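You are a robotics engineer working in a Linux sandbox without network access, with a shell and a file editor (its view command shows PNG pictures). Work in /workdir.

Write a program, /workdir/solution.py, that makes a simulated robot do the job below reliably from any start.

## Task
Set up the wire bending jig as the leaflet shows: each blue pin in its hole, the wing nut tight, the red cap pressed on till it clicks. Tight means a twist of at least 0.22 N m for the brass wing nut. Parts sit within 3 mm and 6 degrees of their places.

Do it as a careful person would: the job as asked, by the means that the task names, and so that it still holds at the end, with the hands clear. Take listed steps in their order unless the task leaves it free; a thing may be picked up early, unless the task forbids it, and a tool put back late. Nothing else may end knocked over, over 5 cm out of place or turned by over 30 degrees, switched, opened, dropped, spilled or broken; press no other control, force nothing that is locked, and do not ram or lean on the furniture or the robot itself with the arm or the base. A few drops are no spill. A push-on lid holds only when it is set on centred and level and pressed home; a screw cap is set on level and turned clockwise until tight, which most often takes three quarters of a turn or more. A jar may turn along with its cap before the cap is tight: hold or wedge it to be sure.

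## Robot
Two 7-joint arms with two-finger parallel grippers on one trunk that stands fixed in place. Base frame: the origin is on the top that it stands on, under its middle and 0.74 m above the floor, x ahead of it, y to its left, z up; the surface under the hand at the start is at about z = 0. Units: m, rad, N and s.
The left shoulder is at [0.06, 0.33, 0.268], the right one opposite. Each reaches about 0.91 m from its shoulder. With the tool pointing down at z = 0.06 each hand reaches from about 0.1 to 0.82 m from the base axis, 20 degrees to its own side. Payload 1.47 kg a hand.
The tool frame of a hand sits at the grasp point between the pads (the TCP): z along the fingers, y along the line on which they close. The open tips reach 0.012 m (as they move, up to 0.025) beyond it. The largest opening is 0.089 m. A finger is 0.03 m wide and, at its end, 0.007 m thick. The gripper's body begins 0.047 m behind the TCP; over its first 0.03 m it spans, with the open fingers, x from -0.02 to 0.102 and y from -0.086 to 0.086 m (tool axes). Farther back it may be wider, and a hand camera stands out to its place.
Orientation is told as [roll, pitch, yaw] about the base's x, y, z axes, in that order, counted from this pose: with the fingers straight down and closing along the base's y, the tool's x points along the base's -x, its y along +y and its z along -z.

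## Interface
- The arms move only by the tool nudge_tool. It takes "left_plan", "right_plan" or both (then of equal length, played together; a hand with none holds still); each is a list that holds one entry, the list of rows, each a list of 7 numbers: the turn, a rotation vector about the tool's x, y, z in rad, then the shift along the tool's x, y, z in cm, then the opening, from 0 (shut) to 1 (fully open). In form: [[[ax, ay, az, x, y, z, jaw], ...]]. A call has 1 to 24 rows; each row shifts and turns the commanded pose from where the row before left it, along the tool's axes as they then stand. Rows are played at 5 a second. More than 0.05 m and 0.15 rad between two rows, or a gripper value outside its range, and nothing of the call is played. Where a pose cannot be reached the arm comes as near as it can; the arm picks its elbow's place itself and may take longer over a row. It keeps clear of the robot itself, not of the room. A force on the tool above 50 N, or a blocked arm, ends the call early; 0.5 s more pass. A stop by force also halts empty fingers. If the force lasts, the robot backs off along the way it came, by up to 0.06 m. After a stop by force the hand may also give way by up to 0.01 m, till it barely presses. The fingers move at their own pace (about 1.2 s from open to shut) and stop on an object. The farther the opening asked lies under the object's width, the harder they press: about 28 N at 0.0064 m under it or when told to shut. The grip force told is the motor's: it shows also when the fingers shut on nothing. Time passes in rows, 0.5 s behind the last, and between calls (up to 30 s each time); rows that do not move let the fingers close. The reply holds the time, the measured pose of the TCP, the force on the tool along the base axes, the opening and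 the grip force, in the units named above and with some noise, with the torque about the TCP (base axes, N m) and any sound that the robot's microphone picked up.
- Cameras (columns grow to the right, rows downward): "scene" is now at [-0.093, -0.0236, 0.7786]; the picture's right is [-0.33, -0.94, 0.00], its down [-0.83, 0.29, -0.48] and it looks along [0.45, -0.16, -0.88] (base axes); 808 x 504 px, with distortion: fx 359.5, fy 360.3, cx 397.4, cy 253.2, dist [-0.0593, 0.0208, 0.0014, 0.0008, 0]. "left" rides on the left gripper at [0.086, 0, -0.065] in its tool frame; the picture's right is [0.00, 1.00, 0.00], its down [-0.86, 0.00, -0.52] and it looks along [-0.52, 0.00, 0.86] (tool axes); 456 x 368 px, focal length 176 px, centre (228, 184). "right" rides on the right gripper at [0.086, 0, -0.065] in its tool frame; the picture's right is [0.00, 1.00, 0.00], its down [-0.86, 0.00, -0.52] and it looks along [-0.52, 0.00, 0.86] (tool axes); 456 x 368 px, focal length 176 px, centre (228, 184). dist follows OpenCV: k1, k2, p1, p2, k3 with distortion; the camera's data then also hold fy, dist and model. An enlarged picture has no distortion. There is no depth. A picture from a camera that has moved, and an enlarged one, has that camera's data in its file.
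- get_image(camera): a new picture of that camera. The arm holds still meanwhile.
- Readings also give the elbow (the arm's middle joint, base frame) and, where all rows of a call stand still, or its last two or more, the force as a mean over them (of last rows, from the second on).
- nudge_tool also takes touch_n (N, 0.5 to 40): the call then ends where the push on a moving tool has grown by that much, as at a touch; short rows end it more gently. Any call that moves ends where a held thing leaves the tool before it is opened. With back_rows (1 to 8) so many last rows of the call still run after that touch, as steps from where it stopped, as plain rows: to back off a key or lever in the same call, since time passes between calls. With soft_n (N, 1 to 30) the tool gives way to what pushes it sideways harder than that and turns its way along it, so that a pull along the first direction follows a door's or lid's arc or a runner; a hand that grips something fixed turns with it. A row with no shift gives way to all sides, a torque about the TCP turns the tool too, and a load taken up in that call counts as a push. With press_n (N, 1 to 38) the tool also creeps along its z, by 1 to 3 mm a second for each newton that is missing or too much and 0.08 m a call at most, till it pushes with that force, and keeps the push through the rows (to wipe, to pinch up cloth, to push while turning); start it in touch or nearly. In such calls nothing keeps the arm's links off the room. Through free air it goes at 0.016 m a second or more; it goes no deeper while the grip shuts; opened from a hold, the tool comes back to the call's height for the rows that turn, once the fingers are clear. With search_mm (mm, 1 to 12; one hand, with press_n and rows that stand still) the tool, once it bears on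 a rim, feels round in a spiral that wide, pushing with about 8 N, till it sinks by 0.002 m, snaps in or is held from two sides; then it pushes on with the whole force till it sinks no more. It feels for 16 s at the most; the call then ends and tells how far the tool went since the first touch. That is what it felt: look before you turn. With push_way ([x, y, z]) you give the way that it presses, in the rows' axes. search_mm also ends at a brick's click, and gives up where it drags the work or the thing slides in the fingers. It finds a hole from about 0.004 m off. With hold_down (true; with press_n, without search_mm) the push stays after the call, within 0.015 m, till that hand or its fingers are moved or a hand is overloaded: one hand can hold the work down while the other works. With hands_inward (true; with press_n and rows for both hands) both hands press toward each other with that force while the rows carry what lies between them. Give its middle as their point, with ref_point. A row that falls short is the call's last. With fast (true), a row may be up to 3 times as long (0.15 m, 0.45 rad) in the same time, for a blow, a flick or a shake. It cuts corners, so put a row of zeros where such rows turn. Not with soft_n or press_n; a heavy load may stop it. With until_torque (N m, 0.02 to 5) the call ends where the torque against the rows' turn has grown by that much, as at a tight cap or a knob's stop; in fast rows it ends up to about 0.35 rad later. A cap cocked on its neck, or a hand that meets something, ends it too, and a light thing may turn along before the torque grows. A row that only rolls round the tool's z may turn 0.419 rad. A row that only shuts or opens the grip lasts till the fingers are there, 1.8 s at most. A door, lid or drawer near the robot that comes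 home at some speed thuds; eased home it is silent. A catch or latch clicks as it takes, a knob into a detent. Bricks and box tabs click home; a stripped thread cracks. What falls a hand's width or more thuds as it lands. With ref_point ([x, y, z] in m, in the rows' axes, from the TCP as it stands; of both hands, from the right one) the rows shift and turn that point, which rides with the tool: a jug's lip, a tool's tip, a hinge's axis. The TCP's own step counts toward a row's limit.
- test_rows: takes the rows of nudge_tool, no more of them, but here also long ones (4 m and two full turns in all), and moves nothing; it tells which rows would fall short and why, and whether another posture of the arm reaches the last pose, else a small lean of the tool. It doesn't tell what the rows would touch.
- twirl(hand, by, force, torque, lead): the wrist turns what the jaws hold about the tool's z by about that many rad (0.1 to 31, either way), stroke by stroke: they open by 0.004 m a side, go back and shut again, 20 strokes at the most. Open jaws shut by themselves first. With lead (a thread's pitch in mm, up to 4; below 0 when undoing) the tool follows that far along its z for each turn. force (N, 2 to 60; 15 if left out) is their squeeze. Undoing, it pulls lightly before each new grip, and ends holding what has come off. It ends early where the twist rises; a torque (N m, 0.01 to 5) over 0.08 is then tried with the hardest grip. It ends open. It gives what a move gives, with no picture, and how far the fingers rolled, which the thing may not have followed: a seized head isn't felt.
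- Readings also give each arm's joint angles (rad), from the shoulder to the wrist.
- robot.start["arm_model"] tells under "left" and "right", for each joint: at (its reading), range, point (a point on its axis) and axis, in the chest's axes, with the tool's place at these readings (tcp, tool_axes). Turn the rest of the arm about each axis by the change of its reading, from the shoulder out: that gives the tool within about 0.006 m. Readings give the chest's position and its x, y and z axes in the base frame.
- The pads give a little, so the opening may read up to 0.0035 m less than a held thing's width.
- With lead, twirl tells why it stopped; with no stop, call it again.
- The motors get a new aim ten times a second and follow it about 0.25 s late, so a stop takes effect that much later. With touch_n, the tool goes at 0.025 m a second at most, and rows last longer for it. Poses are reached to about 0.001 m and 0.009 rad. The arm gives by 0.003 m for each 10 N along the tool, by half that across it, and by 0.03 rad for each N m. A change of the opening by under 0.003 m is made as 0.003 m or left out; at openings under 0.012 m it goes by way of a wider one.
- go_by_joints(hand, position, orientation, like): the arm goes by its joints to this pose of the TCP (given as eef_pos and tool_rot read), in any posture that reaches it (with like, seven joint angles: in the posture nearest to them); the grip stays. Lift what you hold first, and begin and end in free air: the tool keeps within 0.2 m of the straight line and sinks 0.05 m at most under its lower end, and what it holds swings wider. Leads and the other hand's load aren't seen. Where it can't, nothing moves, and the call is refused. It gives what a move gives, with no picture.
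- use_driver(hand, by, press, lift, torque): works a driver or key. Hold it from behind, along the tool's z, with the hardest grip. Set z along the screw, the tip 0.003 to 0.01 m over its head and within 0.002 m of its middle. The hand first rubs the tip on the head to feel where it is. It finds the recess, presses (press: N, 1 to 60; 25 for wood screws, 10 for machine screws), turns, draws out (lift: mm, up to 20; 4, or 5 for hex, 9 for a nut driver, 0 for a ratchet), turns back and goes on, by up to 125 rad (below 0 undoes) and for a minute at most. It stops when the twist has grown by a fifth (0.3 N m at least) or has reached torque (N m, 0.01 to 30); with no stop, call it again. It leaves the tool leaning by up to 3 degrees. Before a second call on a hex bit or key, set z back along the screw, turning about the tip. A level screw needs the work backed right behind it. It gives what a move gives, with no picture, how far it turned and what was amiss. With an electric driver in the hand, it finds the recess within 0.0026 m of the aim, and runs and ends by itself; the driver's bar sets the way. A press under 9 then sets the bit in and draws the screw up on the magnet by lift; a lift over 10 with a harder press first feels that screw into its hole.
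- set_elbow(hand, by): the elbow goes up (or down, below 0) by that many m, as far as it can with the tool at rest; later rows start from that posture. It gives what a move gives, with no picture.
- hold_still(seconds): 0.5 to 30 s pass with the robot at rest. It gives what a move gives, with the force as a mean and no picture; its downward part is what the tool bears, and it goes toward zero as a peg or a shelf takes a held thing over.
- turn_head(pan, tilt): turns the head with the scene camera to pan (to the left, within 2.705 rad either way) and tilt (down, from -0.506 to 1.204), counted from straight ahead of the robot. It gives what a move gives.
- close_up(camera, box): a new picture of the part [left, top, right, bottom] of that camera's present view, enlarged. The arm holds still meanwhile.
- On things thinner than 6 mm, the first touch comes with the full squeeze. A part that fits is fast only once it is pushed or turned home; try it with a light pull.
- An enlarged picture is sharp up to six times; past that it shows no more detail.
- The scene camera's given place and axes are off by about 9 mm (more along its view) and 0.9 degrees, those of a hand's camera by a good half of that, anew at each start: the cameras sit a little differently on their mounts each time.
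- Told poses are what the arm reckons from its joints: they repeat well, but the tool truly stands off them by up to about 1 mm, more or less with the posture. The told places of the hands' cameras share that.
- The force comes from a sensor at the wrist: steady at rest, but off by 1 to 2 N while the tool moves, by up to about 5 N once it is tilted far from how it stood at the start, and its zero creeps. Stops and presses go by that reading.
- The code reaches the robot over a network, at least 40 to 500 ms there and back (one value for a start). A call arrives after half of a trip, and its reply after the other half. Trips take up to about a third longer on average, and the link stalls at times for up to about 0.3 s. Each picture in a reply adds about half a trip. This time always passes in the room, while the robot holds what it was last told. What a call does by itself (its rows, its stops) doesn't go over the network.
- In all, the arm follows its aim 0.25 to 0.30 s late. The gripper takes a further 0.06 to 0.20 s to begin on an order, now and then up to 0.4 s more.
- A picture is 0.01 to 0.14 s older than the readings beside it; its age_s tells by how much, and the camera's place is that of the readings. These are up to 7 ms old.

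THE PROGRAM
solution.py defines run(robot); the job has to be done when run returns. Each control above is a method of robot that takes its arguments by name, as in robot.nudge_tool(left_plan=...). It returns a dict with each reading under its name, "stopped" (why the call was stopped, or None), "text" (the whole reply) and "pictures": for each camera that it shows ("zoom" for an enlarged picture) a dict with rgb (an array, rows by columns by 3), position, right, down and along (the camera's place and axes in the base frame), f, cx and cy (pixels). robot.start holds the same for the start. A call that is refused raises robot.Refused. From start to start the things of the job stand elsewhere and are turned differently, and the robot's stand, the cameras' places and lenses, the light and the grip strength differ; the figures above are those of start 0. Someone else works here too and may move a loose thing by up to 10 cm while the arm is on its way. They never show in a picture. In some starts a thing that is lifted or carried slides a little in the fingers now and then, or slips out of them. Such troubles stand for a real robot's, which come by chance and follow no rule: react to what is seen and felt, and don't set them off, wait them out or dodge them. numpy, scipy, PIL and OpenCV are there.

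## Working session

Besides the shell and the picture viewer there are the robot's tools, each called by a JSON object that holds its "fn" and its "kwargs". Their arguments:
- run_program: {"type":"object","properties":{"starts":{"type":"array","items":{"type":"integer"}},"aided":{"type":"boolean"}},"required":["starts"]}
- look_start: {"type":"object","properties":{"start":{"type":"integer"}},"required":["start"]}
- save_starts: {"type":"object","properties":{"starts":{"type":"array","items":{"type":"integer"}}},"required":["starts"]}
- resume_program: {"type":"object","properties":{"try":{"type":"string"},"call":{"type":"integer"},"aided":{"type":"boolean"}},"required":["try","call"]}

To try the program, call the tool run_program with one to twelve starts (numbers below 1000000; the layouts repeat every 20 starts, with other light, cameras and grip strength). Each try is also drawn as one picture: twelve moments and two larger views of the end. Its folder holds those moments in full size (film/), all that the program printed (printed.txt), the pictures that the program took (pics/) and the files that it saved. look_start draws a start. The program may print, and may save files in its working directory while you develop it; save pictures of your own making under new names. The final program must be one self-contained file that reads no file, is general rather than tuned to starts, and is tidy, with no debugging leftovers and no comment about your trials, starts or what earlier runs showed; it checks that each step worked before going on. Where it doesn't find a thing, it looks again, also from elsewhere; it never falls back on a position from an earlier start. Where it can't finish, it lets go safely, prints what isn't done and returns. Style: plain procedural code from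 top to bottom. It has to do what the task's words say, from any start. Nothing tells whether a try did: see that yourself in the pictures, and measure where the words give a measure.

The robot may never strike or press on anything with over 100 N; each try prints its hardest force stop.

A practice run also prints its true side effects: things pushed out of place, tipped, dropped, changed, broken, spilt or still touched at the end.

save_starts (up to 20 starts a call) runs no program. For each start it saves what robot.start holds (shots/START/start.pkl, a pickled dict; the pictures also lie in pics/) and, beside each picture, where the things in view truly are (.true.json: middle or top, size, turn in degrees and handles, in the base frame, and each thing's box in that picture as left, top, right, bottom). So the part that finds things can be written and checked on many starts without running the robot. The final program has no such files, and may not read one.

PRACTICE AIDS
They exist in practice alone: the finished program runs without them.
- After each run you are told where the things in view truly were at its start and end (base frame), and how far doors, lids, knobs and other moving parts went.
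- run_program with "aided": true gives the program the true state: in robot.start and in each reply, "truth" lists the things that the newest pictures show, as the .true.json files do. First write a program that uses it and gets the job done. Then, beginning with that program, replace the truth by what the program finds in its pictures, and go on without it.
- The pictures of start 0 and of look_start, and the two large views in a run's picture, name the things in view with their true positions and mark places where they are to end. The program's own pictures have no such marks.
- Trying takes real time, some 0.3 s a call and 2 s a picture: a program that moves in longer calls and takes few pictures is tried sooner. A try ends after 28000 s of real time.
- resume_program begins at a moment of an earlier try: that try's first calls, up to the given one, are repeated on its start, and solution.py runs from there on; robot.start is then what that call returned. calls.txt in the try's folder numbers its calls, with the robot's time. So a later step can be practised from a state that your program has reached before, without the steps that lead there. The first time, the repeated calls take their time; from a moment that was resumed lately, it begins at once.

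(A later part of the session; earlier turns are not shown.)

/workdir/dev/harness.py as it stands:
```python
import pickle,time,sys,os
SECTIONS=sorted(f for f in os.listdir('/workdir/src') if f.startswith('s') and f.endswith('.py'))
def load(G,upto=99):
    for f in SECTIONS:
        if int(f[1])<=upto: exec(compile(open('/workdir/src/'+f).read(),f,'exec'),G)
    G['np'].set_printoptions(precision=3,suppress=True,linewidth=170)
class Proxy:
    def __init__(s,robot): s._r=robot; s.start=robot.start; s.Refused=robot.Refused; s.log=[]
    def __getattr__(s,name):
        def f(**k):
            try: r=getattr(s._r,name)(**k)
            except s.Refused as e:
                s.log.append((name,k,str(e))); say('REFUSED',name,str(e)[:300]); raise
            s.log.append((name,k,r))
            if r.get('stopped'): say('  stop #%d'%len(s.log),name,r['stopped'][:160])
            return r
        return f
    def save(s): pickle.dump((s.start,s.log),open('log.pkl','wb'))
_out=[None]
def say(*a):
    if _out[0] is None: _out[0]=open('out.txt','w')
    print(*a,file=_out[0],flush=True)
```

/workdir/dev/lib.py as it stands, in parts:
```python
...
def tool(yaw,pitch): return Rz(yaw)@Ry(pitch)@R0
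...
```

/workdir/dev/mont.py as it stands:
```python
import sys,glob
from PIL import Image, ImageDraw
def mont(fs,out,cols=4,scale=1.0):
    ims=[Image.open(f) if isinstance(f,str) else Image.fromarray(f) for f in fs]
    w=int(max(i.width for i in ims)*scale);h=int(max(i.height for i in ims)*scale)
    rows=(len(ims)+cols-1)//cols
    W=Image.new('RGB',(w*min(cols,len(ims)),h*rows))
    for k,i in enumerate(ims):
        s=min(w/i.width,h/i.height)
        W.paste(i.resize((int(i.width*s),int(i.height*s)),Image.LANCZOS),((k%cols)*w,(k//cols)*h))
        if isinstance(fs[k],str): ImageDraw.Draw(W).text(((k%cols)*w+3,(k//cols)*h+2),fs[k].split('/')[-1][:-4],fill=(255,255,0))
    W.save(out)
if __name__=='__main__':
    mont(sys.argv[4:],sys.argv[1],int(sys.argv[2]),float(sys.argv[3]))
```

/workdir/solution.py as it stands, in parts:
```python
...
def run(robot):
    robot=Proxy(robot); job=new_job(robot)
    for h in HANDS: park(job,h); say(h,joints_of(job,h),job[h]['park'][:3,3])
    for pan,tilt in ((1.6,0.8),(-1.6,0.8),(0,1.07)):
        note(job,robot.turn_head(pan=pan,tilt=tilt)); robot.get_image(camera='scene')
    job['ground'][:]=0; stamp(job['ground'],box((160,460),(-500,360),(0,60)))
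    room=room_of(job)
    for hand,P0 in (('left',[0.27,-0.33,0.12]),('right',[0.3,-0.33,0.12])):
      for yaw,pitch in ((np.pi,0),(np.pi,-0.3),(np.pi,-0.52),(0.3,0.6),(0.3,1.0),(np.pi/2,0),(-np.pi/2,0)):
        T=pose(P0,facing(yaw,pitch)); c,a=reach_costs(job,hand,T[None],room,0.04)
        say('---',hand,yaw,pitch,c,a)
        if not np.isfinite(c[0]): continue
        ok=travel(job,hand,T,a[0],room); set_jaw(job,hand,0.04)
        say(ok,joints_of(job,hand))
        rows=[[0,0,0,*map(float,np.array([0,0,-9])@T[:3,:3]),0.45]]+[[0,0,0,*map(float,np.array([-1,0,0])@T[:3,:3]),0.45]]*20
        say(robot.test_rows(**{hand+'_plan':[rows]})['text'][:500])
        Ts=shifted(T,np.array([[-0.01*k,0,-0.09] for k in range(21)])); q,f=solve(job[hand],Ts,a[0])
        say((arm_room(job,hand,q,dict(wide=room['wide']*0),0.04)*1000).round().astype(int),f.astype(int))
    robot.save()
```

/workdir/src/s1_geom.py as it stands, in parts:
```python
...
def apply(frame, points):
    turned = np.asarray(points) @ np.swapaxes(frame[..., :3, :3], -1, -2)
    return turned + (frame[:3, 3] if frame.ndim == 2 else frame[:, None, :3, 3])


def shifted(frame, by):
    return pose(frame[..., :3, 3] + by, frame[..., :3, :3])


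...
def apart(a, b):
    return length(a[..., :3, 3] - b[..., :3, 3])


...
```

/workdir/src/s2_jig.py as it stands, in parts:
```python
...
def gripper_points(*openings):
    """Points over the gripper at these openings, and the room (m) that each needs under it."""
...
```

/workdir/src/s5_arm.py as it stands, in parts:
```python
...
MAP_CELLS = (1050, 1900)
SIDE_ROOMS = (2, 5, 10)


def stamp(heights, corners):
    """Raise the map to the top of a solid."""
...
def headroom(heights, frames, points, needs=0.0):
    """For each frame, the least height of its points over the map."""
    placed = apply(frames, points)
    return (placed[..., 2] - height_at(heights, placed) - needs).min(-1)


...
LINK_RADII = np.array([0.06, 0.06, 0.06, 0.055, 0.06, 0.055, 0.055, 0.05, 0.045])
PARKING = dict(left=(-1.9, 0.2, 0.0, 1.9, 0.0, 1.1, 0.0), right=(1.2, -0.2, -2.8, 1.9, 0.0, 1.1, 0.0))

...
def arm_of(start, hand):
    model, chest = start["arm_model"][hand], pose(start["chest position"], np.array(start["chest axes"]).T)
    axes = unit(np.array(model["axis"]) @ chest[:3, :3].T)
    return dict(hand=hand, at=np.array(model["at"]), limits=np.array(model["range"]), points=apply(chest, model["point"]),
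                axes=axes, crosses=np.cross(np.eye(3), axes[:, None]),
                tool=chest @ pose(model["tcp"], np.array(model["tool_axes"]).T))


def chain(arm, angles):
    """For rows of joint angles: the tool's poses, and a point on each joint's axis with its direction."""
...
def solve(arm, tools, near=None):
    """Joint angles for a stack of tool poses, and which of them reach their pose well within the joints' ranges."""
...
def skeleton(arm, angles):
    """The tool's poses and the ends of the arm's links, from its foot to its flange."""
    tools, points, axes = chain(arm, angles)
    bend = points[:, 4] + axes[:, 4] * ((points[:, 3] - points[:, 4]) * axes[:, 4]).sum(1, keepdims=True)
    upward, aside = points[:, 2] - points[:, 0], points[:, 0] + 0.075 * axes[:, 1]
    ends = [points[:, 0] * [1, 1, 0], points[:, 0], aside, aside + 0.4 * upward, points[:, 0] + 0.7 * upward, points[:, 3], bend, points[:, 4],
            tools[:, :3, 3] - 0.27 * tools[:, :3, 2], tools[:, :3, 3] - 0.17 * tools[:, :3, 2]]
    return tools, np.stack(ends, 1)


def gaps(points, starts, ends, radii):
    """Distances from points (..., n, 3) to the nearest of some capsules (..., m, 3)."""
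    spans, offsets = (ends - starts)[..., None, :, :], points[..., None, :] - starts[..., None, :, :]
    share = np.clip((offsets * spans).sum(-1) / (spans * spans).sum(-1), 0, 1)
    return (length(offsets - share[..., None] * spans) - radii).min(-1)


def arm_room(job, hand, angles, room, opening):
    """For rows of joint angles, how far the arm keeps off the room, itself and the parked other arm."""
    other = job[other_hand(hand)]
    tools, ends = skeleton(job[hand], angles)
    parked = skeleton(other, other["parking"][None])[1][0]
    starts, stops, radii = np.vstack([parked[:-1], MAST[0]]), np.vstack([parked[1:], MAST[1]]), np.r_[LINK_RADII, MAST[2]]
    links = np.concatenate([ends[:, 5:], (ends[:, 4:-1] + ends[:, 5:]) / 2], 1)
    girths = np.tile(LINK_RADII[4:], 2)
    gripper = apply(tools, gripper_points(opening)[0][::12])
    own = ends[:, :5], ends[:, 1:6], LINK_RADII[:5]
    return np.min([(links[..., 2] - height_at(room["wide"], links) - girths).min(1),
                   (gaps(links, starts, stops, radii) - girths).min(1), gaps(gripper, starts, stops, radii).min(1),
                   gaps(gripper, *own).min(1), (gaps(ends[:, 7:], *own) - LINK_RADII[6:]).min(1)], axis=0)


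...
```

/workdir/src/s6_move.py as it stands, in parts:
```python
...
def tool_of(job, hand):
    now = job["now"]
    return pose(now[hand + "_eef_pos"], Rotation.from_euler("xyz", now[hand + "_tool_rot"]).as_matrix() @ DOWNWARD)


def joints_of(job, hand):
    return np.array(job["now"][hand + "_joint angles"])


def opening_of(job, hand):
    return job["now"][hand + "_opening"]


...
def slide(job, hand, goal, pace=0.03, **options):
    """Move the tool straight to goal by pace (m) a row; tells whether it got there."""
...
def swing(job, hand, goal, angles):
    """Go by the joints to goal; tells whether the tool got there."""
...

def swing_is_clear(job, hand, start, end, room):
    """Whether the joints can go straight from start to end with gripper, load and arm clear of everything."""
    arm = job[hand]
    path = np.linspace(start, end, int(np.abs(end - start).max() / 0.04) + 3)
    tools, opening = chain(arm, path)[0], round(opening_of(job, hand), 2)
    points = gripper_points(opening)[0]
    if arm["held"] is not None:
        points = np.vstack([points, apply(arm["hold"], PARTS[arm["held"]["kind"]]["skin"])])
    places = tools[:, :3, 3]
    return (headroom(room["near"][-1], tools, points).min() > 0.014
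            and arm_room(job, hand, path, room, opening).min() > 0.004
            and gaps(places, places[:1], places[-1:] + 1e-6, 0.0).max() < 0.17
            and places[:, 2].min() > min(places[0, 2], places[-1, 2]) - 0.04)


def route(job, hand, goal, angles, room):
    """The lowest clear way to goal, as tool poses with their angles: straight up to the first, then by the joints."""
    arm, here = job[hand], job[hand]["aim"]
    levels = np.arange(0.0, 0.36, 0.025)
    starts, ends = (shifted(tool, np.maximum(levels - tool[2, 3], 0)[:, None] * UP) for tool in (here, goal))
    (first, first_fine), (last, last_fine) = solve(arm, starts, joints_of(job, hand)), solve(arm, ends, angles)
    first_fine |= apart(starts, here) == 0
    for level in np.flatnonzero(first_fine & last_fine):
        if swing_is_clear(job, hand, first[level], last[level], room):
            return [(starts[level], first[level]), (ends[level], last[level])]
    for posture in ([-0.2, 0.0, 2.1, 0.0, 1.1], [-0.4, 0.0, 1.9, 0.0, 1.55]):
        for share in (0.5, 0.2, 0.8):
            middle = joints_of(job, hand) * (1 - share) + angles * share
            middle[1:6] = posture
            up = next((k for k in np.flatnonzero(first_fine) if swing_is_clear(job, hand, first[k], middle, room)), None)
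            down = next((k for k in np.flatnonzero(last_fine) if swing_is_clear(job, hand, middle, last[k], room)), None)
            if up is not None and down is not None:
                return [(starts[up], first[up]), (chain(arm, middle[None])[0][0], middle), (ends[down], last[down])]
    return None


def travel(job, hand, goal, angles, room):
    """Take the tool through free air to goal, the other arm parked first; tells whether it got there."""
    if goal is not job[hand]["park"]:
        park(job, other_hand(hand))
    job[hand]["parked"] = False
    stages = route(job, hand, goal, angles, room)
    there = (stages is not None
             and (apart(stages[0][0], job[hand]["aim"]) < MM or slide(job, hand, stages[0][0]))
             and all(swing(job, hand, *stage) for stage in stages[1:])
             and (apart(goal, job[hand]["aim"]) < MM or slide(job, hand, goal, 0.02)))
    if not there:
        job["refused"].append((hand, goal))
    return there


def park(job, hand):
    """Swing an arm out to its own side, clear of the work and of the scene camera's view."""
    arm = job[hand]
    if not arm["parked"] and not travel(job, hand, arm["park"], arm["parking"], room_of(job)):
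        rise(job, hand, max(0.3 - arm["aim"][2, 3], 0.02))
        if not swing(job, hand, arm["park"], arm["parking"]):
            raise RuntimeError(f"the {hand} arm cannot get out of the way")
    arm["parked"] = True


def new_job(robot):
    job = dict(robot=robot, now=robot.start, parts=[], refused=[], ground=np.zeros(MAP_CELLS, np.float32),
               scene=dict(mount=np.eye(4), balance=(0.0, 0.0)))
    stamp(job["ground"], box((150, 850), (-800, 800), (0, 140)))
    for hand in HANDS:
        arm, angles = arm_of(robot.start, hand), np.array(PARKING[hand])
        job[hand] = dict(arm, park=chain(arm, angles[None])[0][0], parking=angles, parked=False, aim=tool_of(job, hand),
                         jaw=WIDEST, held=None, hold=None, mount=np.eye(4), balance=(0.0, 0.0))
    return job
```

```bash
cd /workdir/runs/010_start1; cat out.txt; ls pics; python ../../dev/mont.py ../../pics/a.png 2 1 pics/*scene.png film/$(ls film | tail -1)
```

```text
left [-1.833  0.201 -0.07   1.899  0.012  1.1   -0.005] [-0.104  0.809  0.188]
right [ 1.072 -0.208 -2.662  1.906 -0.03   1.093  0.023] [ 0.047 -0.837  0.194]
--- left 3.141592653589793 0 [0.909] [[ 1.263  0.934 -0.     0.954  0.     1.254  1.262]]
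False [-1.833  0.201 -0.072  1.901  0.012  1.1   -0.009]
every row is in reach
[ 64  60  57  54  50  43  33  23  13   3  -7 -17 -27 -37 -46 -54 -55 -65 -75 -85 -95] [1 1 1 1 1 1 1 1 1 1 1 1 1 1 1 1 1 1 1 1 1]
--- left 3.141592653589793 -0.3 [inf] [[1.159 1.243 0.026 0.402 0.251 1.614 1.165]]
--- left 3.141592653589793 -0.52 [inf] [[1.073 1.136 0.088 0.645 0.376 1.583 1.085]]
--- left 0.3 0.6 [1.077] [[ 1.057  1.073  0.039  0.791  0.559  1.432 -1.888]]
False [-1.833  0.201 -0.072  1.901  0.012  1.1   -0.009]
every row is in reach
[103  93  83  73  64  54  44  35  26  16   8  -1  -9 -16 -25 -35 -45 -53 -53 -47 -52] [1 1 1 1 1 1 1 1 1 1 1 1 1 1 1 1 1 1 1 1 1]
--- left 0.3 1.0 [inf] [[ 0.944  1.398  0.093  0.376  0.856  1.695 -1.9  ]]
--- left 1.5707963267948966 0 [0.909] [[ 1.263  0.935 -0.     0.952  0.     1.254 -0.308]]
False [-1.833  0.201 -0.072  1.901  0.012  1.1   -0.009]
every row is in reach
[ 64  60  57  54  49  39  29  20  10   0 -10 -20 -30 -39 -48 -52 -55 -65 -75 -85 -95] [1 1 1 1 1 1 1 1 1 1 1 1 1 1 1 1 1 1 1 1 1]
--- left -1.5707963267948966 0 [1.632] [[1.263 0.934 0.    0.954 0.    1.254 2.833]]
False [-1.833  0.201 -0.072  1.901  0.012  1.1   -0.009]
every row is in reach
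[ 64  60  57  53  43  33  23  13   3  -7 -17 -27 -37 -46 -55 -53 -57 -65 -75 -85 -95] [1 1 1 1 1 1 1 1 1 1 0 0 0 0 0 0 0 0 0 0 0]
--- right 3.141592653589793 0 [0.] [[-0.    -0.705 -0.     2.966 -0.     0.881  0.   ]]
True [ 0.002 -0.705 -0.007  2.969  0.     0.878  0.   ]
right hand would fall short: row 8, 9, 10, 11, 12, 13, 14, 15, 16, 17, 18, 19, 20, 21 (row 8: joint 4 at its end (1 is at the shoulder); short by 0.01 m and 0.0 rad; no clear posture reaches the last pose from here)
[ 49  39  29  19   9  -1 -11 -21 -31 -41 -51 -60 -61 -61 -60 -59 -59 -59 -72 -87 -75] [1 0 0 0 0 0 0 0 0 0 0 0 0 0 0 0 0 0 0 0 0]
--- right 3.141592653589793 -0.3 [0.] [[-0.    -0.383 -0.     2.718 -0.     1.107  0.   ]]
True [ 0.005 -0.38  -0.002  2.716 -0.003  1.107  0.009]
right hand would fall short: row 15, 16, 17, 18, 19, 20, 21 (row 15: the arm would meet the robot's body; short by 0.004 m and 0.0 rad; no clear posture reaches the last pose from here)
[126 116 106  96  86  76  66  56  46  36  27  17   7  -3 -13 -23 -32 -42 -52 -61 -61] [1 1 1 1 1 1 1 1 1 0 0 0 0 0 0 0 0 0 0 0 0]
--- right 3.141592653589793 -0.52 [0.] [[-0.    -0.166 -0.     2.543 -0.     1.284  0.   ]]
True [ 0.003 -0.162 -0.005  2.541  0.     1.285  0.002]
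right hand would fall short: row 16, 17, 18, 19, 20, 21 (row 16: the arm would meet the robot's body; short by 0.008 m and 0.0 rad; no clear posture reaches the last pose from here)
[133 133 133 132 123 113 103  93  83  73  63  53  43  34  24  14   5  -5 -14 -23 -31] [1 1 1 1 1 1 1 1 1 1 1 1 1 1 0 0 0 0 0 0 0]
--- right 0.3 0.6 [inf] [[ 0.094 -0.102  0.01   2.496 -0.112  1.34   3.005]]
--- right 0.3 1.0 [inf] [[ 0.129  0.264  0.012  2.206 -0.136  1.665  3.045]]
--- right 1.5707963267948966 0 [0.] [[-0.    -0.704 -0.     2.966 -0.     0.881  1.571]]
True [-0.019 -0.7    0.024  2.964  0.017  0.88   1.559]
right hand would fall short: row 8, 9, 10, 11, 12, 13, 14, 15, 16, 17, 18, 19, 20, 21 (row 8: joint 4 at its end (1 is at the shoulder); short by 0.01 m and 0.0 rad; no clear posture reaches the last pose from here)
[ 49  39  29  19   9  -1 -11 -21 -31 -41 -51 -60 -61 -61 -60 -59 -59 -59 -77 -87 -75] [1 0 0 0 0 0 0 0 0 0 0 0 0 0 0 0 0 0 0 0 0]
--- right -1.5707963267948966 0 [0.] [[-0.    -0.705 -0.     2.966 -0.     0.881 -1.571]]
True [ 0.026 -0.703 -0.033  2.964 -0.026  0.881 -1.553]
right hand would fall short: row 8, 9, 10, 11, 12, 13, 14, 15, 16, 17, 18, 19, 20, 21 (row 8: joint 4 at its end (1 is at the shoulder); short by 0.01 m and 0.0 rad; no clear posture reaches the last pose from here)
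[ 49  39  29  19   9  -1 -11 -21 -31 -41 -51 -60 -61 -61 -60 -59 -59 -59 -70 -87 -75] [1 0 0 0 0 0 0 0 0 0 0 0 0 0 0 0 0 0 0 0 0]
000_left.json
000_left.png
000_right.json
000_right.png
000_scene.json
000_scene.png
008_scene.json
008_scene.png
010_scene.json
010_scene.png
012_scene.json
012_scene.png
```

View /workdir/pics/a.png

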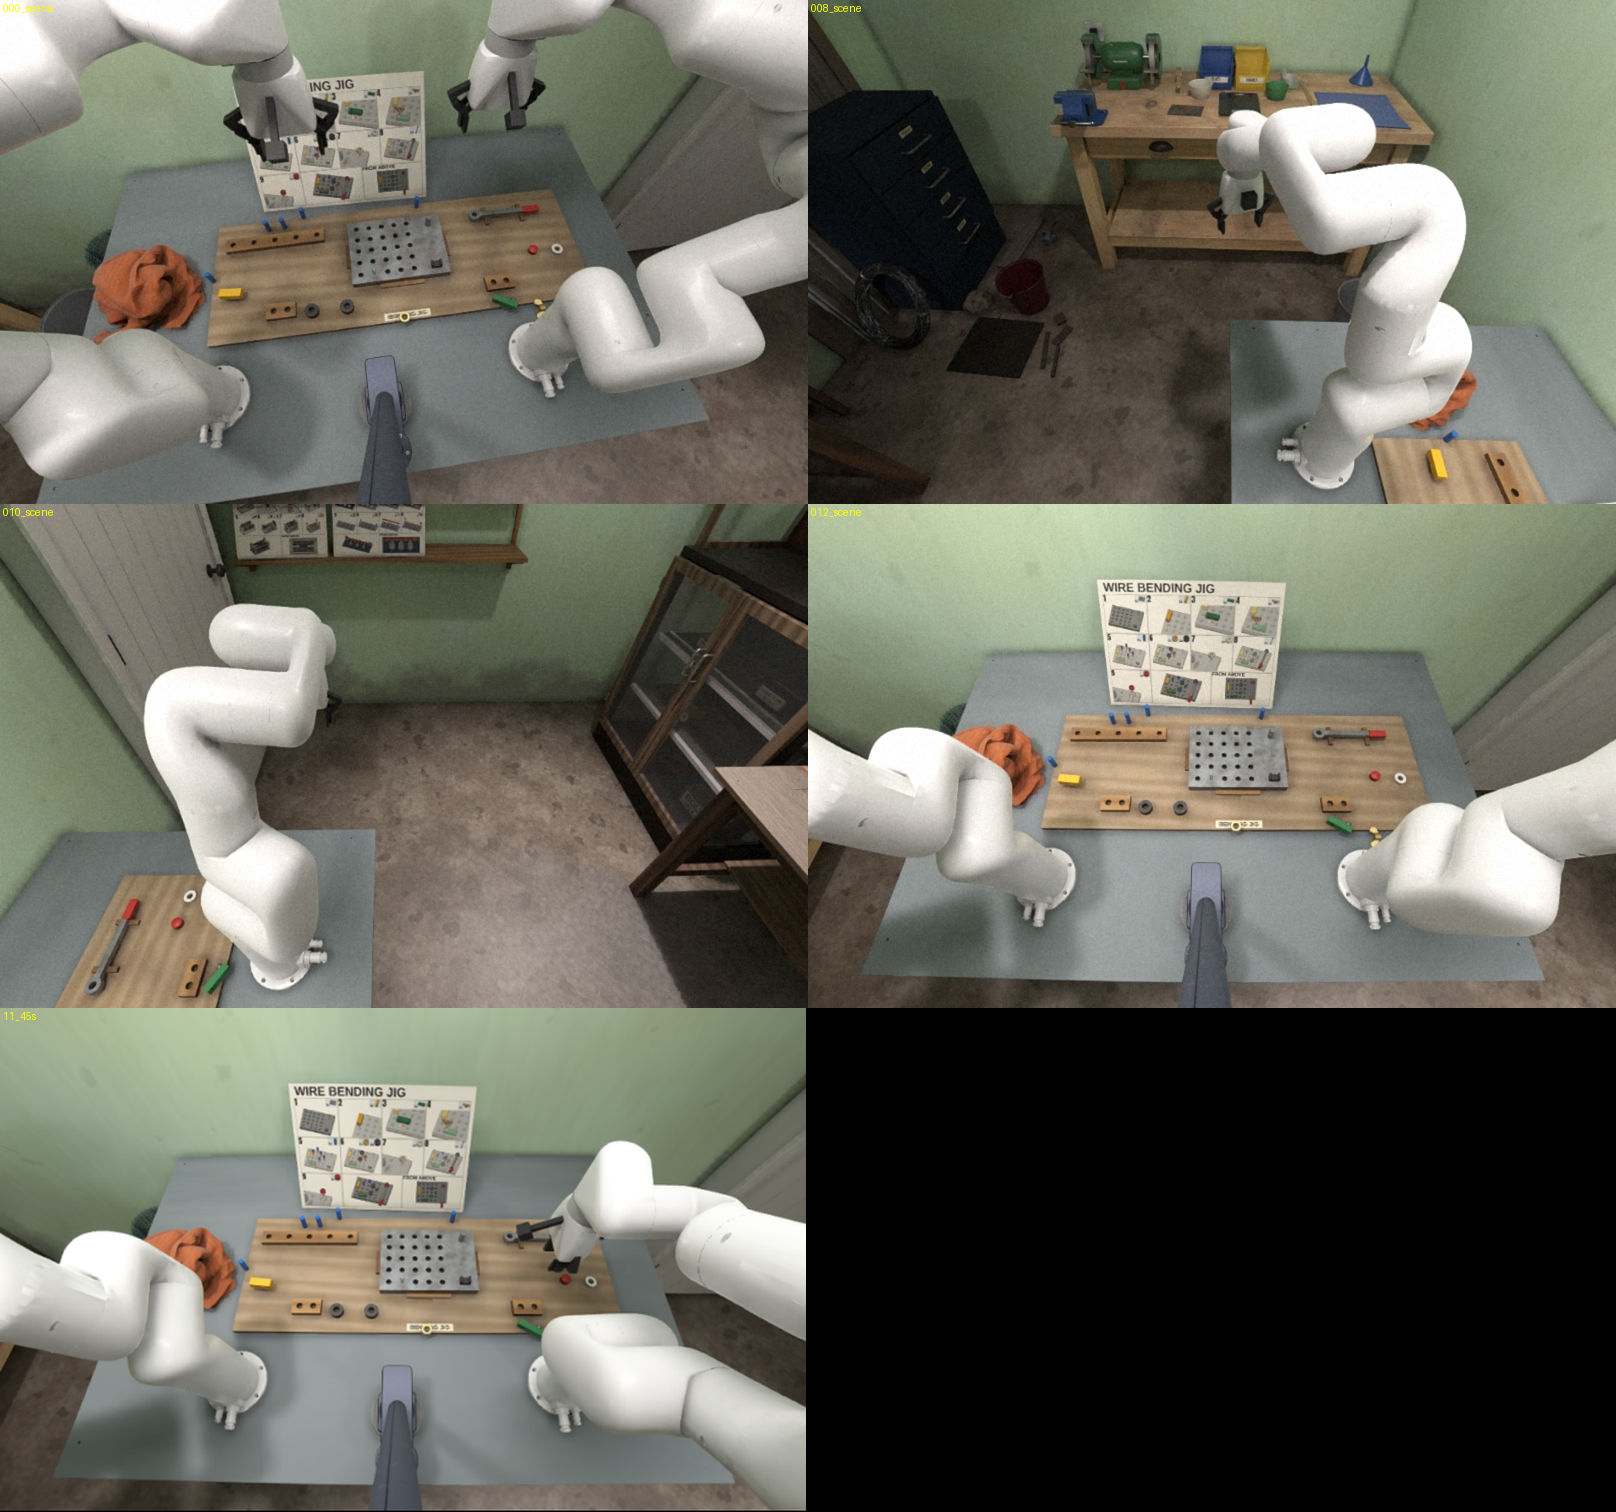

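```bash
cd /workdir; python - <<'EOF'
s=open('src/s6_move.py').read()
s=s.replace("arm, angles = arm_of(robot.start, hand), np.array(PARKING[hand])","arm = arm_of(robot.start, hand)")
s=s.replace("park=chain(arm, angles[None])[0][0], parking=angles, parked","park=chain(arm, PARKING[None])[0][0], parked")
s=s.replace('arm["parking"]','PARKING')
a=s.index('def swing_is_clear'); b=s.index('def travel')
s=s[:a]+'''def swing_is_clear(job, hand, start, end, room):
    """Whether the joints can go straight from start to end with gripper, load and arm clear of everything."""
    arm = job[hand]
    path = np.linspace(start, end, int(np.abs(end - start).max() / 0.03) + 3)
    opening = round(opening_of(job, hand), 2)
    points = gripper_points(opening)[0]
    if arm["held"] is not None:
        points = np.vstack([points, apply(arm["hold"], PARTS[arm["held"]["kind"]]["skin"])])
    return (headroom(room["near"][-1], chain(arm, path)[0], points).min() > 0.014
            and arm_room(job, hand, path, room, opening).min() > 0)


def legs(arm, start, end):
    """A straight move of the joints, cut into pieces in which the tool strays little from a line."""
    places = chain(arm, np.linspace(start, end, 21))[0][:, :3, 3]
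    stray = gaps(places, places[:1], places[-1:] + 1e-6, 0.0).max() / 0.13
    sink = (min(places[0, 2], places[-1, 2]) - places[:, 2].min()) / 0.03
    angles = np.linspace(start, end, int(np.sqrt(max(stray, sink))) + 2)[1:]
    return list(zip(chain(arm, angles)[0], angles))


def route(job, hand, goal, angles, room):
    """The lowest clear way to goal: a pose straight above the tool, then poses to go to by the joints with their angles."""
    arm, here, joints = job[hand], job[hand]["aim"], joints_of(job, hand)
    levels = np.arange(0.0, 0.36, 0.025)
    starts, ends = (shifted(tool, np.maximum(levels - tool[2, 3], 0)[:, None] * UP) for tool in (here, goal))
    (first, first_fine), (last, last_fine) = solve(arm, starts, joints), solve(arm, ends, angles)
    first_fine |= apart(starts, here) == 0
    for k in np.flatnonzero(first_fine & last_fine):
        if swing_is_clear(job, hand, first[k], last[k], room):
            return starts[k], legs(arm, first[k], last[k])[:-1] + [(ends[k], last[k])]
    for posture in ([-0.2, 0.0, 2.1, 0.0, 1.1], [-0.4, 0.0, 1.9, 0.0, 1.55]):
        for share in (0.5, 0.2, 0.8):
            middle = np.r_[(joints[0] + joints[2]) * (1 - share) + (angles[0] + angles[2]) * share, posture, (joints[6] + angles[6]) / 2]
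            up = next((k for k in np.flatnonzero(first_fine) if swing_is_clear(job, hand, first[k], middle, room)), None)
            down = next((k for k in np.flatnonzero(last_fine) if swing_is_clear(job, hand, middle, last[k], room)), None)
            if up is not None and down is not None:
                return starts[up], legs(arm, first[up], middle) + legs(arm, middle, last[down])[:-1] + [(ends[down], last[down])]
    return None, []


'''+s[b:]
s=s.replace('''    stages = route(job, hand, goal, angles, room)
    there = (stages is not None
             and (apart(stages[0][0], job[hand]["aim"]) < MM or slide(job, hand, stages[0][0]))
             and all(swing(job, hand, *stage) for stage in stages[1:])''','''    above, stages = route(job, hand, goal, angles, room)
    there = (above is not None
             and (apart(above, job[hand]["aim"]) < MM or slide(job, hand, above))
             and all(swing(job, hand, *stage) for stage in stages)''')
open('src/s6_move.py','w').write(s)
s=open('src/s5_arm.py').read()
s=s.replace('PARKING = dict(left=(-1.9, 0.2, 0.0, 1.9, 0.0, 1.1, 0.0), right=(1.2, -0.2, -2.8, 1.9, 0.0, 1.1, 0.0))','PARKING = np.array([1.1, -0.25, -2.8, 1.75, 0.0, 1.2, 0.0])')
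s=s.replace('other["parking"][None]','PARKING[None]')
s=s.replace('points[:, 0] + 0.075 * axes[:, 1]','points[:, 0] + 0.075 * axes[:, 1] * arm["axes"][0, 2]')
open('src/s5_arm.py','w').write(s)
s=open('solution.py').read()
s=s.replace("((1.6,0.8),(-1.6,0.8),(0,1.07))","((0,1.07),)").replace("(('left',[0.27,-0.33,0.12]),('right',[0.3,-0.33,0.12]))","(('left',[0.27,-0.33,0.12]),)")
s=s.replace("((np.pi,0),(np.pi,-0.3),(np.pi,-0.52),(0.3,0.6),(0.3,1.0),(np.pi/2,0),(-np.pi/2,0))","((np.pi,0),(np.pi+0.3,-0.2),(np.pi+0.7,-0.4),(0.7,0.4),(0.7,0.8),(1.2,1.0),(np.pi/2,0),(1.57,0.5),(0,0.3))")
open('solution.py','w').write(s)
EOF
```

```text
(no output)
```

{"fn": "run_program", "kwargs": {"starts": [1]}}

```text
start 1: the program ran to its end; ended at 33 s after 26 calls; force stops 8, the hardest at 57 N; side effects: none; picture: runs/011_start1/film.png
truly, at the start (base frame, m): blue forming pin middle [0.44, 0.195, 0.034], turned 92.0 degrees; blue forming pin middle [0.438, 0.233, 0.034], turned 100.0 degrees; blue forming pin middle [0.317, 0.358, 0.034], turned -84.0 degrees; blue forming pin middle [0.463, 0.148, 0.034], turned 75.0 degrees; blue forming pin middle [0.455, -0.136, 0.034], turned -142.0 degrees; large black former middle [0.21, 0.057, 0.022], turned -88.0 degrees; large black former middle [0.211, 0.133, 0.022], turned -127.0 degrees; small brass former middle [0.168, -0.062, 0.022], turned -4.0 degrees; yellow stop block middle [0.27, 0.307, 0.029], turned 175.0 degrees; green clamp bar middle [0.176, -0.285, 0.024], turned -122.0 degrees; white pivot collar middle [0.284, -0.445, 0.019], turned -97.0 degrees; bending lever middle [0.4, -0.345, 0.028], turned 0.0 degrees; brass wing nut middle [0.151, -0.361, 0.01], turned -177.0 degrees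; red pivot cap middle [0.29, -0.387, 0.022], turned -38.0 degrees; bending jig leaflet middle [0.594, 0.039, 0.133], turned -92.0 degrees; drilled jig plate middle [0.335, -0.07, 0.041], turned -90.0 degrees
truly, at the end (base frame, m): blue forming pin middle [0.44, 0.195, 0.034], turned 92.0 degrees; blue forming pin middle [0.438, 0.233, 0.034], turned 100.0 degrees; blue forming pin middle [0.317, 0.358, 0.034], turned -84.0 degrees; blue forming pin middle [0.463, 0.148, 0.034], turned 75.0 degrees; blue forming pin middle [0.455, -0.136, 0.034], turned -142.0 degrees; large black former middle [0.21, 0.057, 0.022], turned -88.0 degrees; large black former middle [0.211, 0.133, 0.022], turned -127.0 degrees; small brass former middle [0.168, -0.062, 0.022], turned -4.0 degrees; yellow stop block middle [0.27, 0.307, 0.029], turned 175.0 degrees; green clamp bar middle [0.176, -0.285, 0.024], turned -122.0 degrees; white pivot collar middle [0.284, -0.445, 0.019], turned -97.0 degrees; bending lever middle [0.4, -0.345, 0.028], turned 0.0 degrees; brass wing nut middle [0.151, -0.361, 0.01], turned -177.0 degrees; red pivot cap middle [0.29, -0.387, 0.022], turned -38.0 degrees; bending jig leaflet middle [0.594, 0.039, 0.133], turned -92.0 degrees
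```

```bash
cd /workdir/runs/011_start1; cat out.txt; python ../../dev/mont.py ../../pics/a.png 2 1 $(ls pics/*scene.png | tail -1) film/$(ls film | tail -1)
```

```text
left [ 0.99  -0.264 -2.676  1.749 -0.037  1.201  0.024] [-0.01   0.854  0.223]
right [ 0.96  -0.265 -2.641  1.752 -0.044  1.197  0.03 ] [-0.009 -0.855  0.223]
--- left 3.141592653589793 0 [0.909] [[ 1.263  0.934 -0.     0.954  0.     1.254  1.262]]
  stop #10 go_by_joints stopped (left hand): the force on the tool passed its limit at 50 N (the readings are from after the stop); the commanded pose is now the measured one
False [ 1.101  0.368 -1.267  1.337 -0.023  1.234  0.681]
every row is in reach
[ 64  60  57  54  50  43  33  23  13   3  -7 -17 -27 -37 -46 -54 -55 -65 -75 -85 -95] [1 1 1 1 1 1 1 1 1 1 1 1 1 1 1 1 1 1 1 1 1]
--- left 3.441592653589793 -0.2 [4.968] [[1.192 0.95  0.014 0.934 0.197 1.278 1.441]]
  stop #13 go_by_joints stopped (left hand): the force on the tool passed its limit at 50 N (the readings are from after the stop); the commanded pose is now the measured one
False [ 1.204  0.344 -1.269  1.4   -0.042  1.15   0.817]
every row is in reach
[ 82  78  75  72  68  61  51  41  32  22  12   3  -7 -16 -25 -33 -39 -42 -44 -52 -62] [1 1 1 1 1 1 1 1 1 1 1 1 1 1 1 1 1 1 1 1 1]
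--- left 3.8415926535897933 -0.4 [5.038] [[1.136 0.804 0.028 1.244 0.43  1.02  1.641]]
  stop #15 go_by_joints stopped (left hand): the force on the tool passed its limit at 50 N (the readings are from after the stop); the commanded pose is now the measured one
False [ 1.239  0.353 -1.236  1.419 -0.023  1.11   0.909]
every row is in reach
[ 98  95  91  88  83  73  63  53  43  33  23  13   3  -7 -17 -27 -37 -46 -55 -52 -45] [1 1 1 1 1 1 1 1 1 1 1 1 1 1 1 1 1 1 1 1 1]
--- left 0.7 0.4 [1.038] [[ 1.136  0.804  0.028  1.243  0.429  1.021 -1.501]]
  stop #17 go_by_joints stopped (left hand): the force on the tool passed its limit at 57 N (the readings are from after the stop); the commanded pose is now the measured one
False [ 1.321  0.276 -1.25   1.513 -0.093  1.002  0.911]
left hand would fall short: row 15, 16, 17, 18, 19, 20, 21 (row 15: the arm is stretched; short by 0.008 m and 0.0 rad; no clear posture reaches the last pose from here)
[ 98  91  81  72  62  52  42  32  23  13   3  -6 -15 -24 -31 -37 -43 -48 -55 -55 -51] [1 1 1 1 1 1 1 1 1 1 1 1 1 1 1 1 1 1 1 1 1]
--- left 0.7 0.8 [5.181] [[ 1.018  0.81   0.054  1.341  0.904  1.04  -1.891]]
  stop #19 go_by_joints stopped (left hand): the force on the tool passed its limit at 50 N (the readings are from after the stop); the commanded pose is now the measured one
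False [ 1.346  0.246 -1.223  1.545 -0.119  0.969  0.88 ]
left hand would fall short: row 19, 20, 21 (row 19: the arm is stretched; short by 0.006 m and 0.0 rad; no clear posture reaches the last pose from here; it does with the tool turned by [-0.035, -0.506, -0.157] rad about the base axes)
[103 103  99  89  79  69  59  49  39  29  19   9  -1 -11 -21 -31 -41 -51 -59 -56 -49] [1 1 1 1 1 1 1 1 1 1 1 1 1 1 1 1 1 1 1 1 1]
--- left 1.2 1.0 [1.378] [[ 1.033  0.632  0.127  1.725  1.563  0.601 -2.141]]
  stop #21 go_by_joints stopped (left hand): the force on the tool passed its limit at 50 N (the readings are from after the stop); the commanded pose is now the measured one
False [ 1.368  0.206 -1.208  1.59  -0.138  0.909  0.864]
left hand would fall short: row 20, 21 (row 20: the arm is stretched; short by 0.004 m and 0.0 rad; no clear posture reaches the last pose from here; it does with the tool turned by [-0.052, -0.506, -0.157] rad about the base axes)
[ 77  77  77  77  74  64  55  45  36  27  18   9  -1 -11 -21 -31 -41 -50 -56 -57 -50] [1 1 1 1 1 1 1 1 1 1 1 1 1 1 1 1 1 1 1 1 1]
--- left 1.5707963267948966 0 [0.909] [[ 1.263  0.935 -0.     0.952  0.     1.254 -0.308]]
  stop #23 go_by_joints stopped (left hand): the force on the tool passed its limit at 50 N (the readings are from after the stop); the commanded pose is now the measured one
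False [ 1.365  0.215 -1.178  1.574 -0.141  0.923  0.833]
left hand would fall short: row 17, 18, 19, 20, 21 (row 17: the arm is stretched; short by 0.011 m and 0.0 rad; no clear posture reaches the last pose from here; it does with the tool turned by [-0.07, -0.489, -0.157] rad about the base axes)
[ 64  60  57  54  49  39  29  20  10   0 -10 -20 -30 -39 -48 -52 -55 -65 -75 -85 -95] [1 1 1 1 1 1 1 1 1 1 1 1 1 1 1 1 1 1 1 1 1]
--- left 1.57 0.5 [1.011] [[ 1.194  0.602  0.063  1.706  0.338  0.378 -0.621]]
  stop #25 go_by_joints stopped (left hand): the force on the tool passed its limit at 50 N (the readings are from after the stop); the commanded pose is now the measured one
False [ 1.379  0.202 -1.136  1.611 -0.157  0.859  0.794]
left hand would fall short: row 21 (row 21: the arm is stretched; short by 0.008 m and 0.0 rad; no clear posture reaches the last pose from here; it does with the tool turned by [-0.07, -0.244, -0.087] rad about the base axes)
[ 90  81  72  62  52  42  33  23  14   4  -5 -13 -23 -33 -43 -52 -55 -53 -51 -55 -56] [1 1 1 1 1 1 1 1 1 1 1 1 1 1 1 1 1 1 1 1 1]
--- left 0 0.3 [inf] [[ 1.16   1.244  0.026  0.401  0.251  1.614 -1.976]]
```

View /workdir/pics/a.png

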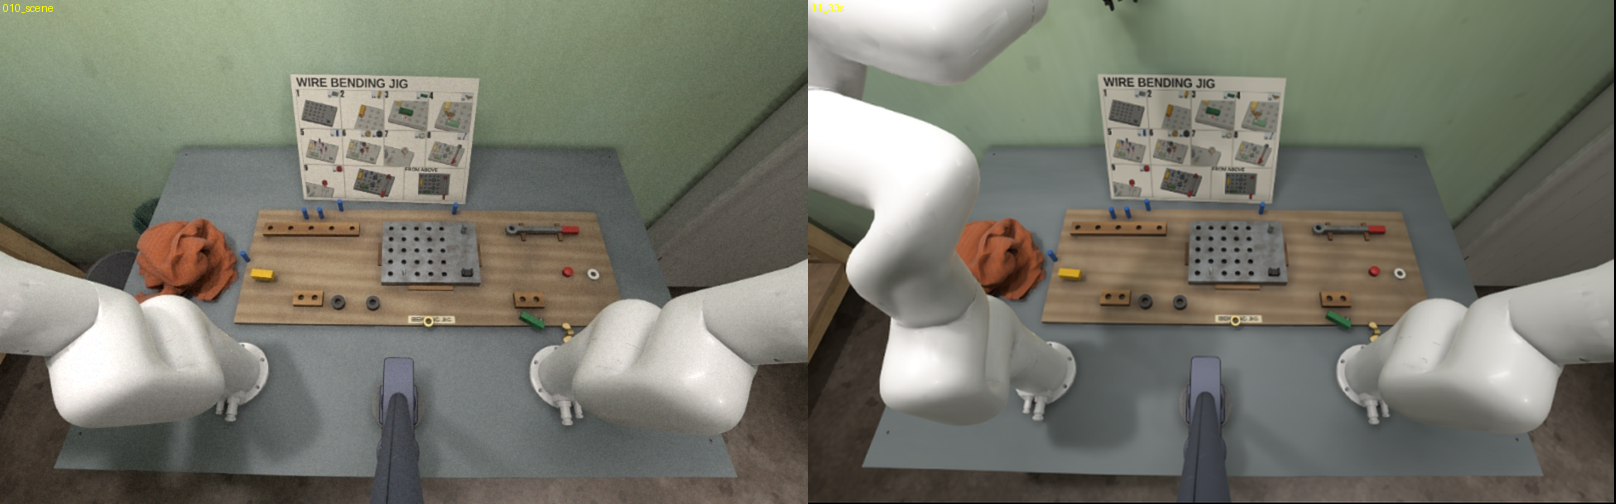

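```bash
cd /workdir; python - <<'EOF'
import sys; sys.path.insert(0,'dev')
from harness import *
load(globals())
st,log=pickle.load(open('runs/011_start1/log.pkl','rb'))
for n,k,r in log:
    if n=='go_by_joints' and r['stopped']:
        job=dict(now=r); T=tool_of(job,'left'); P=apply(T,gripper_points(round(r['left_opening'],2))[0]); print(T[:3,3],P[:,0].max(),r['left_contact_force'])
EOF
python - <<'EOF'
s=open('/workdir/src/s6_move.py').read()
s=s.replace('''    stamp(job["ground"], box((150, 850), (-800, 800), (0, 140)))
''','''    for corners in UNSEEN:
        stamp(job["ground"], corners)
''')
open('/workdir/src/s6_move.py','w').write(s)
s=open('/workdir/src/s5_arm.py').read()
s=s.replace('SIDE_ROOMS = (2, 5, 10)\n','''SIDE_ROOMS = (2, 5, 10)
WALL = box((720, 860), (-950, 950), (0, 1500))
UNSEEN = [WALL, box((150, 720), (-800, 800), (0, 140))]
''')
open('/workdir/src/s5_arm.py','w').write(s)
s=open('/workdir/solution.py').read()
s=s.replace("job['ground'][:]=0;","job['ground'][:]=0; stamp(job['ground'],WALL); stamp(job['ground'],box((490,720),(-250,300),(0,270))); stamp(job['ground'],box((150,500),(380,700),(0,140)));")
open('/workdir/solution.py','w').write(s)
EOF
```

```text
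[0.657 0.344 0.47 ] 0.7133041543546543 [-5.5, -0.9, 1.1]
[0.664 0.3   0.462] 0.7130814913053957 [-1.6, -0.5, 0.7]
[0.669 0.257 0.45 ] 0.714399322023797 [-2.0, -0.3, 0.7]
[0.67  0.246 0.447] 0.7140121433068328 [-3.5, -0.7, 0.5]
[0.668 0.228 0.441] 0.7149664784149539 [-4.3, -2.8, -0.3]
[0.669 0.214 0.437] 0.7156479722275508 [-4.9, -3.1, -0.4]
[0.666 0.198 0.437] 0.7158968131698389 [-6.4, -4.3, 0.0]
[0.665 0.166 0.429] 0.7152825916388472 [-5.7, -2.9, -1.0]
```

{"fn": "run_program", "kwargs": {"starts": [1]}}

```text
start 1: the program ran to its end; ended at 46 s after 29 calls; force stops 0; side effects: none; picture: runs/012_start1/film.png
truly, at the start (base frame, m): blue forming pin middle [0.44, 0.195, 0.034], turned 92.0 degrees; blue forming pin middle [0.438, 0.233, 0.034], turned 100.0 degrees; blue forming pin middle [0.317, 0.358, 0.034], turned -84.0 degrees; blue forming pin middle [0.463, 0.148, 0.034], turned 75.0 degrees; blue forming pin middle [0.455, -0.136, 0.034], turned -142.0 degrees; large black former middle [0.21, 0.057, 0.022], turned -88.0 degrees; large black former middle [0.211, 0.133, 0.022], turned -127.0 degrees; small brass former middle [0.168, -0.062, 0.022], turned -4.0 degrees; yellow stop block middle [0.27, 0.307, 0.029], turned 175.0 degrees; green clamp bar middle [0.176, -0.285, 0.024], turned -122.0 degrees; white pivot collar middle [0.284, -0.445, 0.019], turned -97.0 degrees; bending lever middle [0.4, -0.345, 0.028], turned 0.0 degrees; brass wing nut middle [0.151, -0.361, 0.01], turned -177.0 degrees; red pivot cap middle [0.29, -0.387, 0.022], turned -38.0 degrees; bending jig leaflet middle [0.594, 0.039, 0.133], turned -92.0 degrees; drilled jig plate middle [0.335, -0.07, 0.041], turned -90.0 degrees
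truly, at the end (base frame, m): blue forming pin middle [0.44, 0.195, 0.034], turned 92.0 degrees; blue forming pin middle [0.438, 0.233, 0.034], turned 100.0 degrees; blue forming pin middle [0.317, 0.358, 0.034], turned -84.0 degrees; blue forming pin middle [0.463, 0.148, 0.034], turned 75.0 degrees; blue forming pin middle [0.455, -0.136, 0.034], turned -142.0 degrees; large black former middle [0.21, 0.057, 0.022], turned -88.0 degrees; large black former middle [0.211, 0.133, 0.022], turned -127.0 degrees; small brass former middle [0.168, -0.062, 0.022], turned -4.0 degrees; yellow stop block middle [0.27, 0.307, 0.029], turned 175.0 degrees; green clamp bar middle [0.176, -0.285, 0.024], turned -122.0 degrees; white pivot collar middle [0.284, -0.445, 0.019], turned -97.0 degrees; bending lever middle [0.4, -0.345, 0.028], turned 0.0 degrees; brass wing nut middle [0.151, -0.361, 0.01], turned -177.0 degrees; red pivot cap middle [0.29, -0.387, 0.022], turned -38.0 degrees; drilled jig plate middle [0.335, -0.07, 0.041], turned -90.0 degrees; bending jig work board middle [0.315, -0.07, 0.014], turned -90.0 degrees
```

```bash
cd /workdir/runs/012_start1; cat out.txt | cut -c1-200
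```

```text
left [ 0.99  -0.264 -2.676  1.749 -0.037  1.201  0.024] [-0.01   0.854  0.223]
right [ 0.96  -0.265 -2.641  1.752 -0.044  1.197  0.03 ] [-0.009 -0.855  0.223]
--- left 3.141592653589793 0 [0.909] [[ 1.263  0.934 -0.     0.954  0.     1.254  1.262]]
True [ 1.272  0.932 -0.019  0.955  0.017  1.253  1.26 ]
left hand would fall short: row 10, 11, 12, 13, 14, 15, 16, 17, 18, 19, 20, 21 (row 10: the arm would meet the other arm; short by 0.009 m and 0.0 rad; no clear posture reaches the last pose from here
[ 64  60  57  54  50  43  33  23  13   3  -7 -17 -27 -37 -46 -54 -55 -65 -75 -85 -95] [1 1 1 1 1 1 1 1 1 1 1 1 1 1 1 1 1 1 1 1 1]
--- left 3.441592653589793 -0.2 [0.968] [[1.192 0.95  0.014 0.934 0.197 1.278 1.441]]
True [1.187 0.946 0.023 0.944 0.188 1.267 1.447]
left hand would fall short: row 11, 12, 13, 14, 15, 16, 17, 18, 19, 20, 21 (row 11: the arm would meet the robot's body; short by 0.005 m and 0.0 rad; no clear posture reaches the last pose from here)
[ 82  78  75  72  68  61  51  41  32  22  12   3  -7 -16 -25 -33 -39 -42 -44 -52 -62] [1 1 1 1 1 1 1 1 1 1 1 1 1 1 1 1 1 1 1 1 1]
--- left 3.8415926535897933 -0.4 [1.038] [[1.136 0.804 0.028 1.244 0.43  1.02  1.641]]
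True [1.119 0.808 0.058 1.239 0.403 1.018 1.651]
left hand would fall short: row 12, 13, 14, 15, 16, 17, 18, 19, 20, 21 (row 12: the arm would meet the robot's body; short by 0.012 m and 0.0 rad; no clear posture reaches the last pose from here)
[ 98  95  91  88  83  73  63  53  43  33  23  13   3  -7 -17 -27 -37 -46 -55 -52 -45] [1 1 1 1 1 1 1 1 1 1 1 1 1 1 1 1 1 1 1 1 1]
--- left 0.7 0.4 [1.038] [[ 1.136  0.804  0.028  1.243  0.429  1.021 -1.501]]
True [ 1.087  0.81   0.105  1.239  0.361  1.014 -1.466]
left hand would fall short: row 10, 11, 12, 13, 14, 15, 16, 17, 18, 19, 20, 21 (row 10: the arm would meet the robot's body; short by 0.004 m and 0.0 rad; no clear posture reaches the last pose from h
[ 98  91  81  72  62  52  42  32  23  13   3  -6 -15 -24 -31 -37 -43 -48 -55 -55 -51] [1 1 1 1 1 1 1 1 1 1 1 1 1 1 1 1 1 1 1 1 1]
--- left 0.7 0.8 [1.181] [[ 1.018  0.81   0.054  1.341  0.904  1.04  -1.891]]
True [ 0.984  0.817  0.105  1.335  0.862  1.026 -1.874]
left hand would fall short: row 11, 12, 13, 14, 15, 16, 17, 18, 19, 20, 21 (row 11: the arm would meet the robot's body; short by 0.005 m and 0.0 rad; no clear posture reaches the last pose from here)
[103 103  99  89  79  69  59  49  39  29  19   9  -1 -11 -21 -31 -41 -51 -59 -56 -49] [1 1 1 1 1 1 1 1 1 1 1 1 1 1 1 1 1 1 1 1 1]
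--- left 1.2 1.0 [1.378] [[ 1.033  0.632  0.127  1.725  1.563  0.601 -2.141]]
True [ 1.     0.635  0.169  1.724  1.546  0.583 -2.143]
left hand would fall short: row 11, 12, 13, 14, 15, 16, 17, 18, 19, 20, 21 (row 11: the arm would meet the robot's body; short by 0.01 m and 0.0 rad; no clear posture reaches the last pose from here)
[ 77  77  77  77  74  64  55  45  36  27  18   9  -1 -11 -21 -31 -41 -50 -56 -57 -50] [1 1 1 1 1 1 1 1 1 1 1 1 1 1 1 1 1 1 1 1 1]
--- left 1.5707963267948966 0 [0.909] [[ 1.263  0.935 -0.     0.952  0.     1.254 -0.308]]
True [ 1.255  0.93   0.014  0.962 -0.014  1.244 -0.298]
left hand would fall short: row 7, 8, 9, 10, 11, 12, 13, 14, 15, 16, 17, 18, 19, 20, 21 (row 7: the arm would meet the robot's body; short by 0.005 m and 0.0 rad; no clear posture reaches the last pos
[ 64  60  57  54  49  39  29  20  10   0 -10 -20 -30 -39 -48 -52 -55 -65 -75 -85 -95] [1 1 1 1 1 1 1 1 1 1 1 1 1 1 1 1 1 1 1 1 1]
--- left 1.57 0.5 [1.011] [[ 1.194  0.602  0.063  1.706  0.338  0.378 -0.621]]
True [ 1.213  0.602  0.042  1.703  0.363  0.38  -0.641]
left hand would fall short: row 8, 9, 10, 11, 12, 13, 14, 15, 16, 17, 18, 19, 20, 21 (row 8: the arm would meet the robot's body; short by 0.013 m and 0.0 rad; no clear posture reaches the last pose f
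[ 90  81  72  62  52  42  33  23  14   4  -5 -13 -23 -33 -43 -52 -55 -53 -51 -55 -56] [1 1 1 1 1 1 1 1 1 1 1 1 1 1 1 1 1 1 1 1 1]
--- left 0 0.3 [inf] [[ 1.16   1.244  0.026  0.401  0.251  1.614 -1.976]]
```

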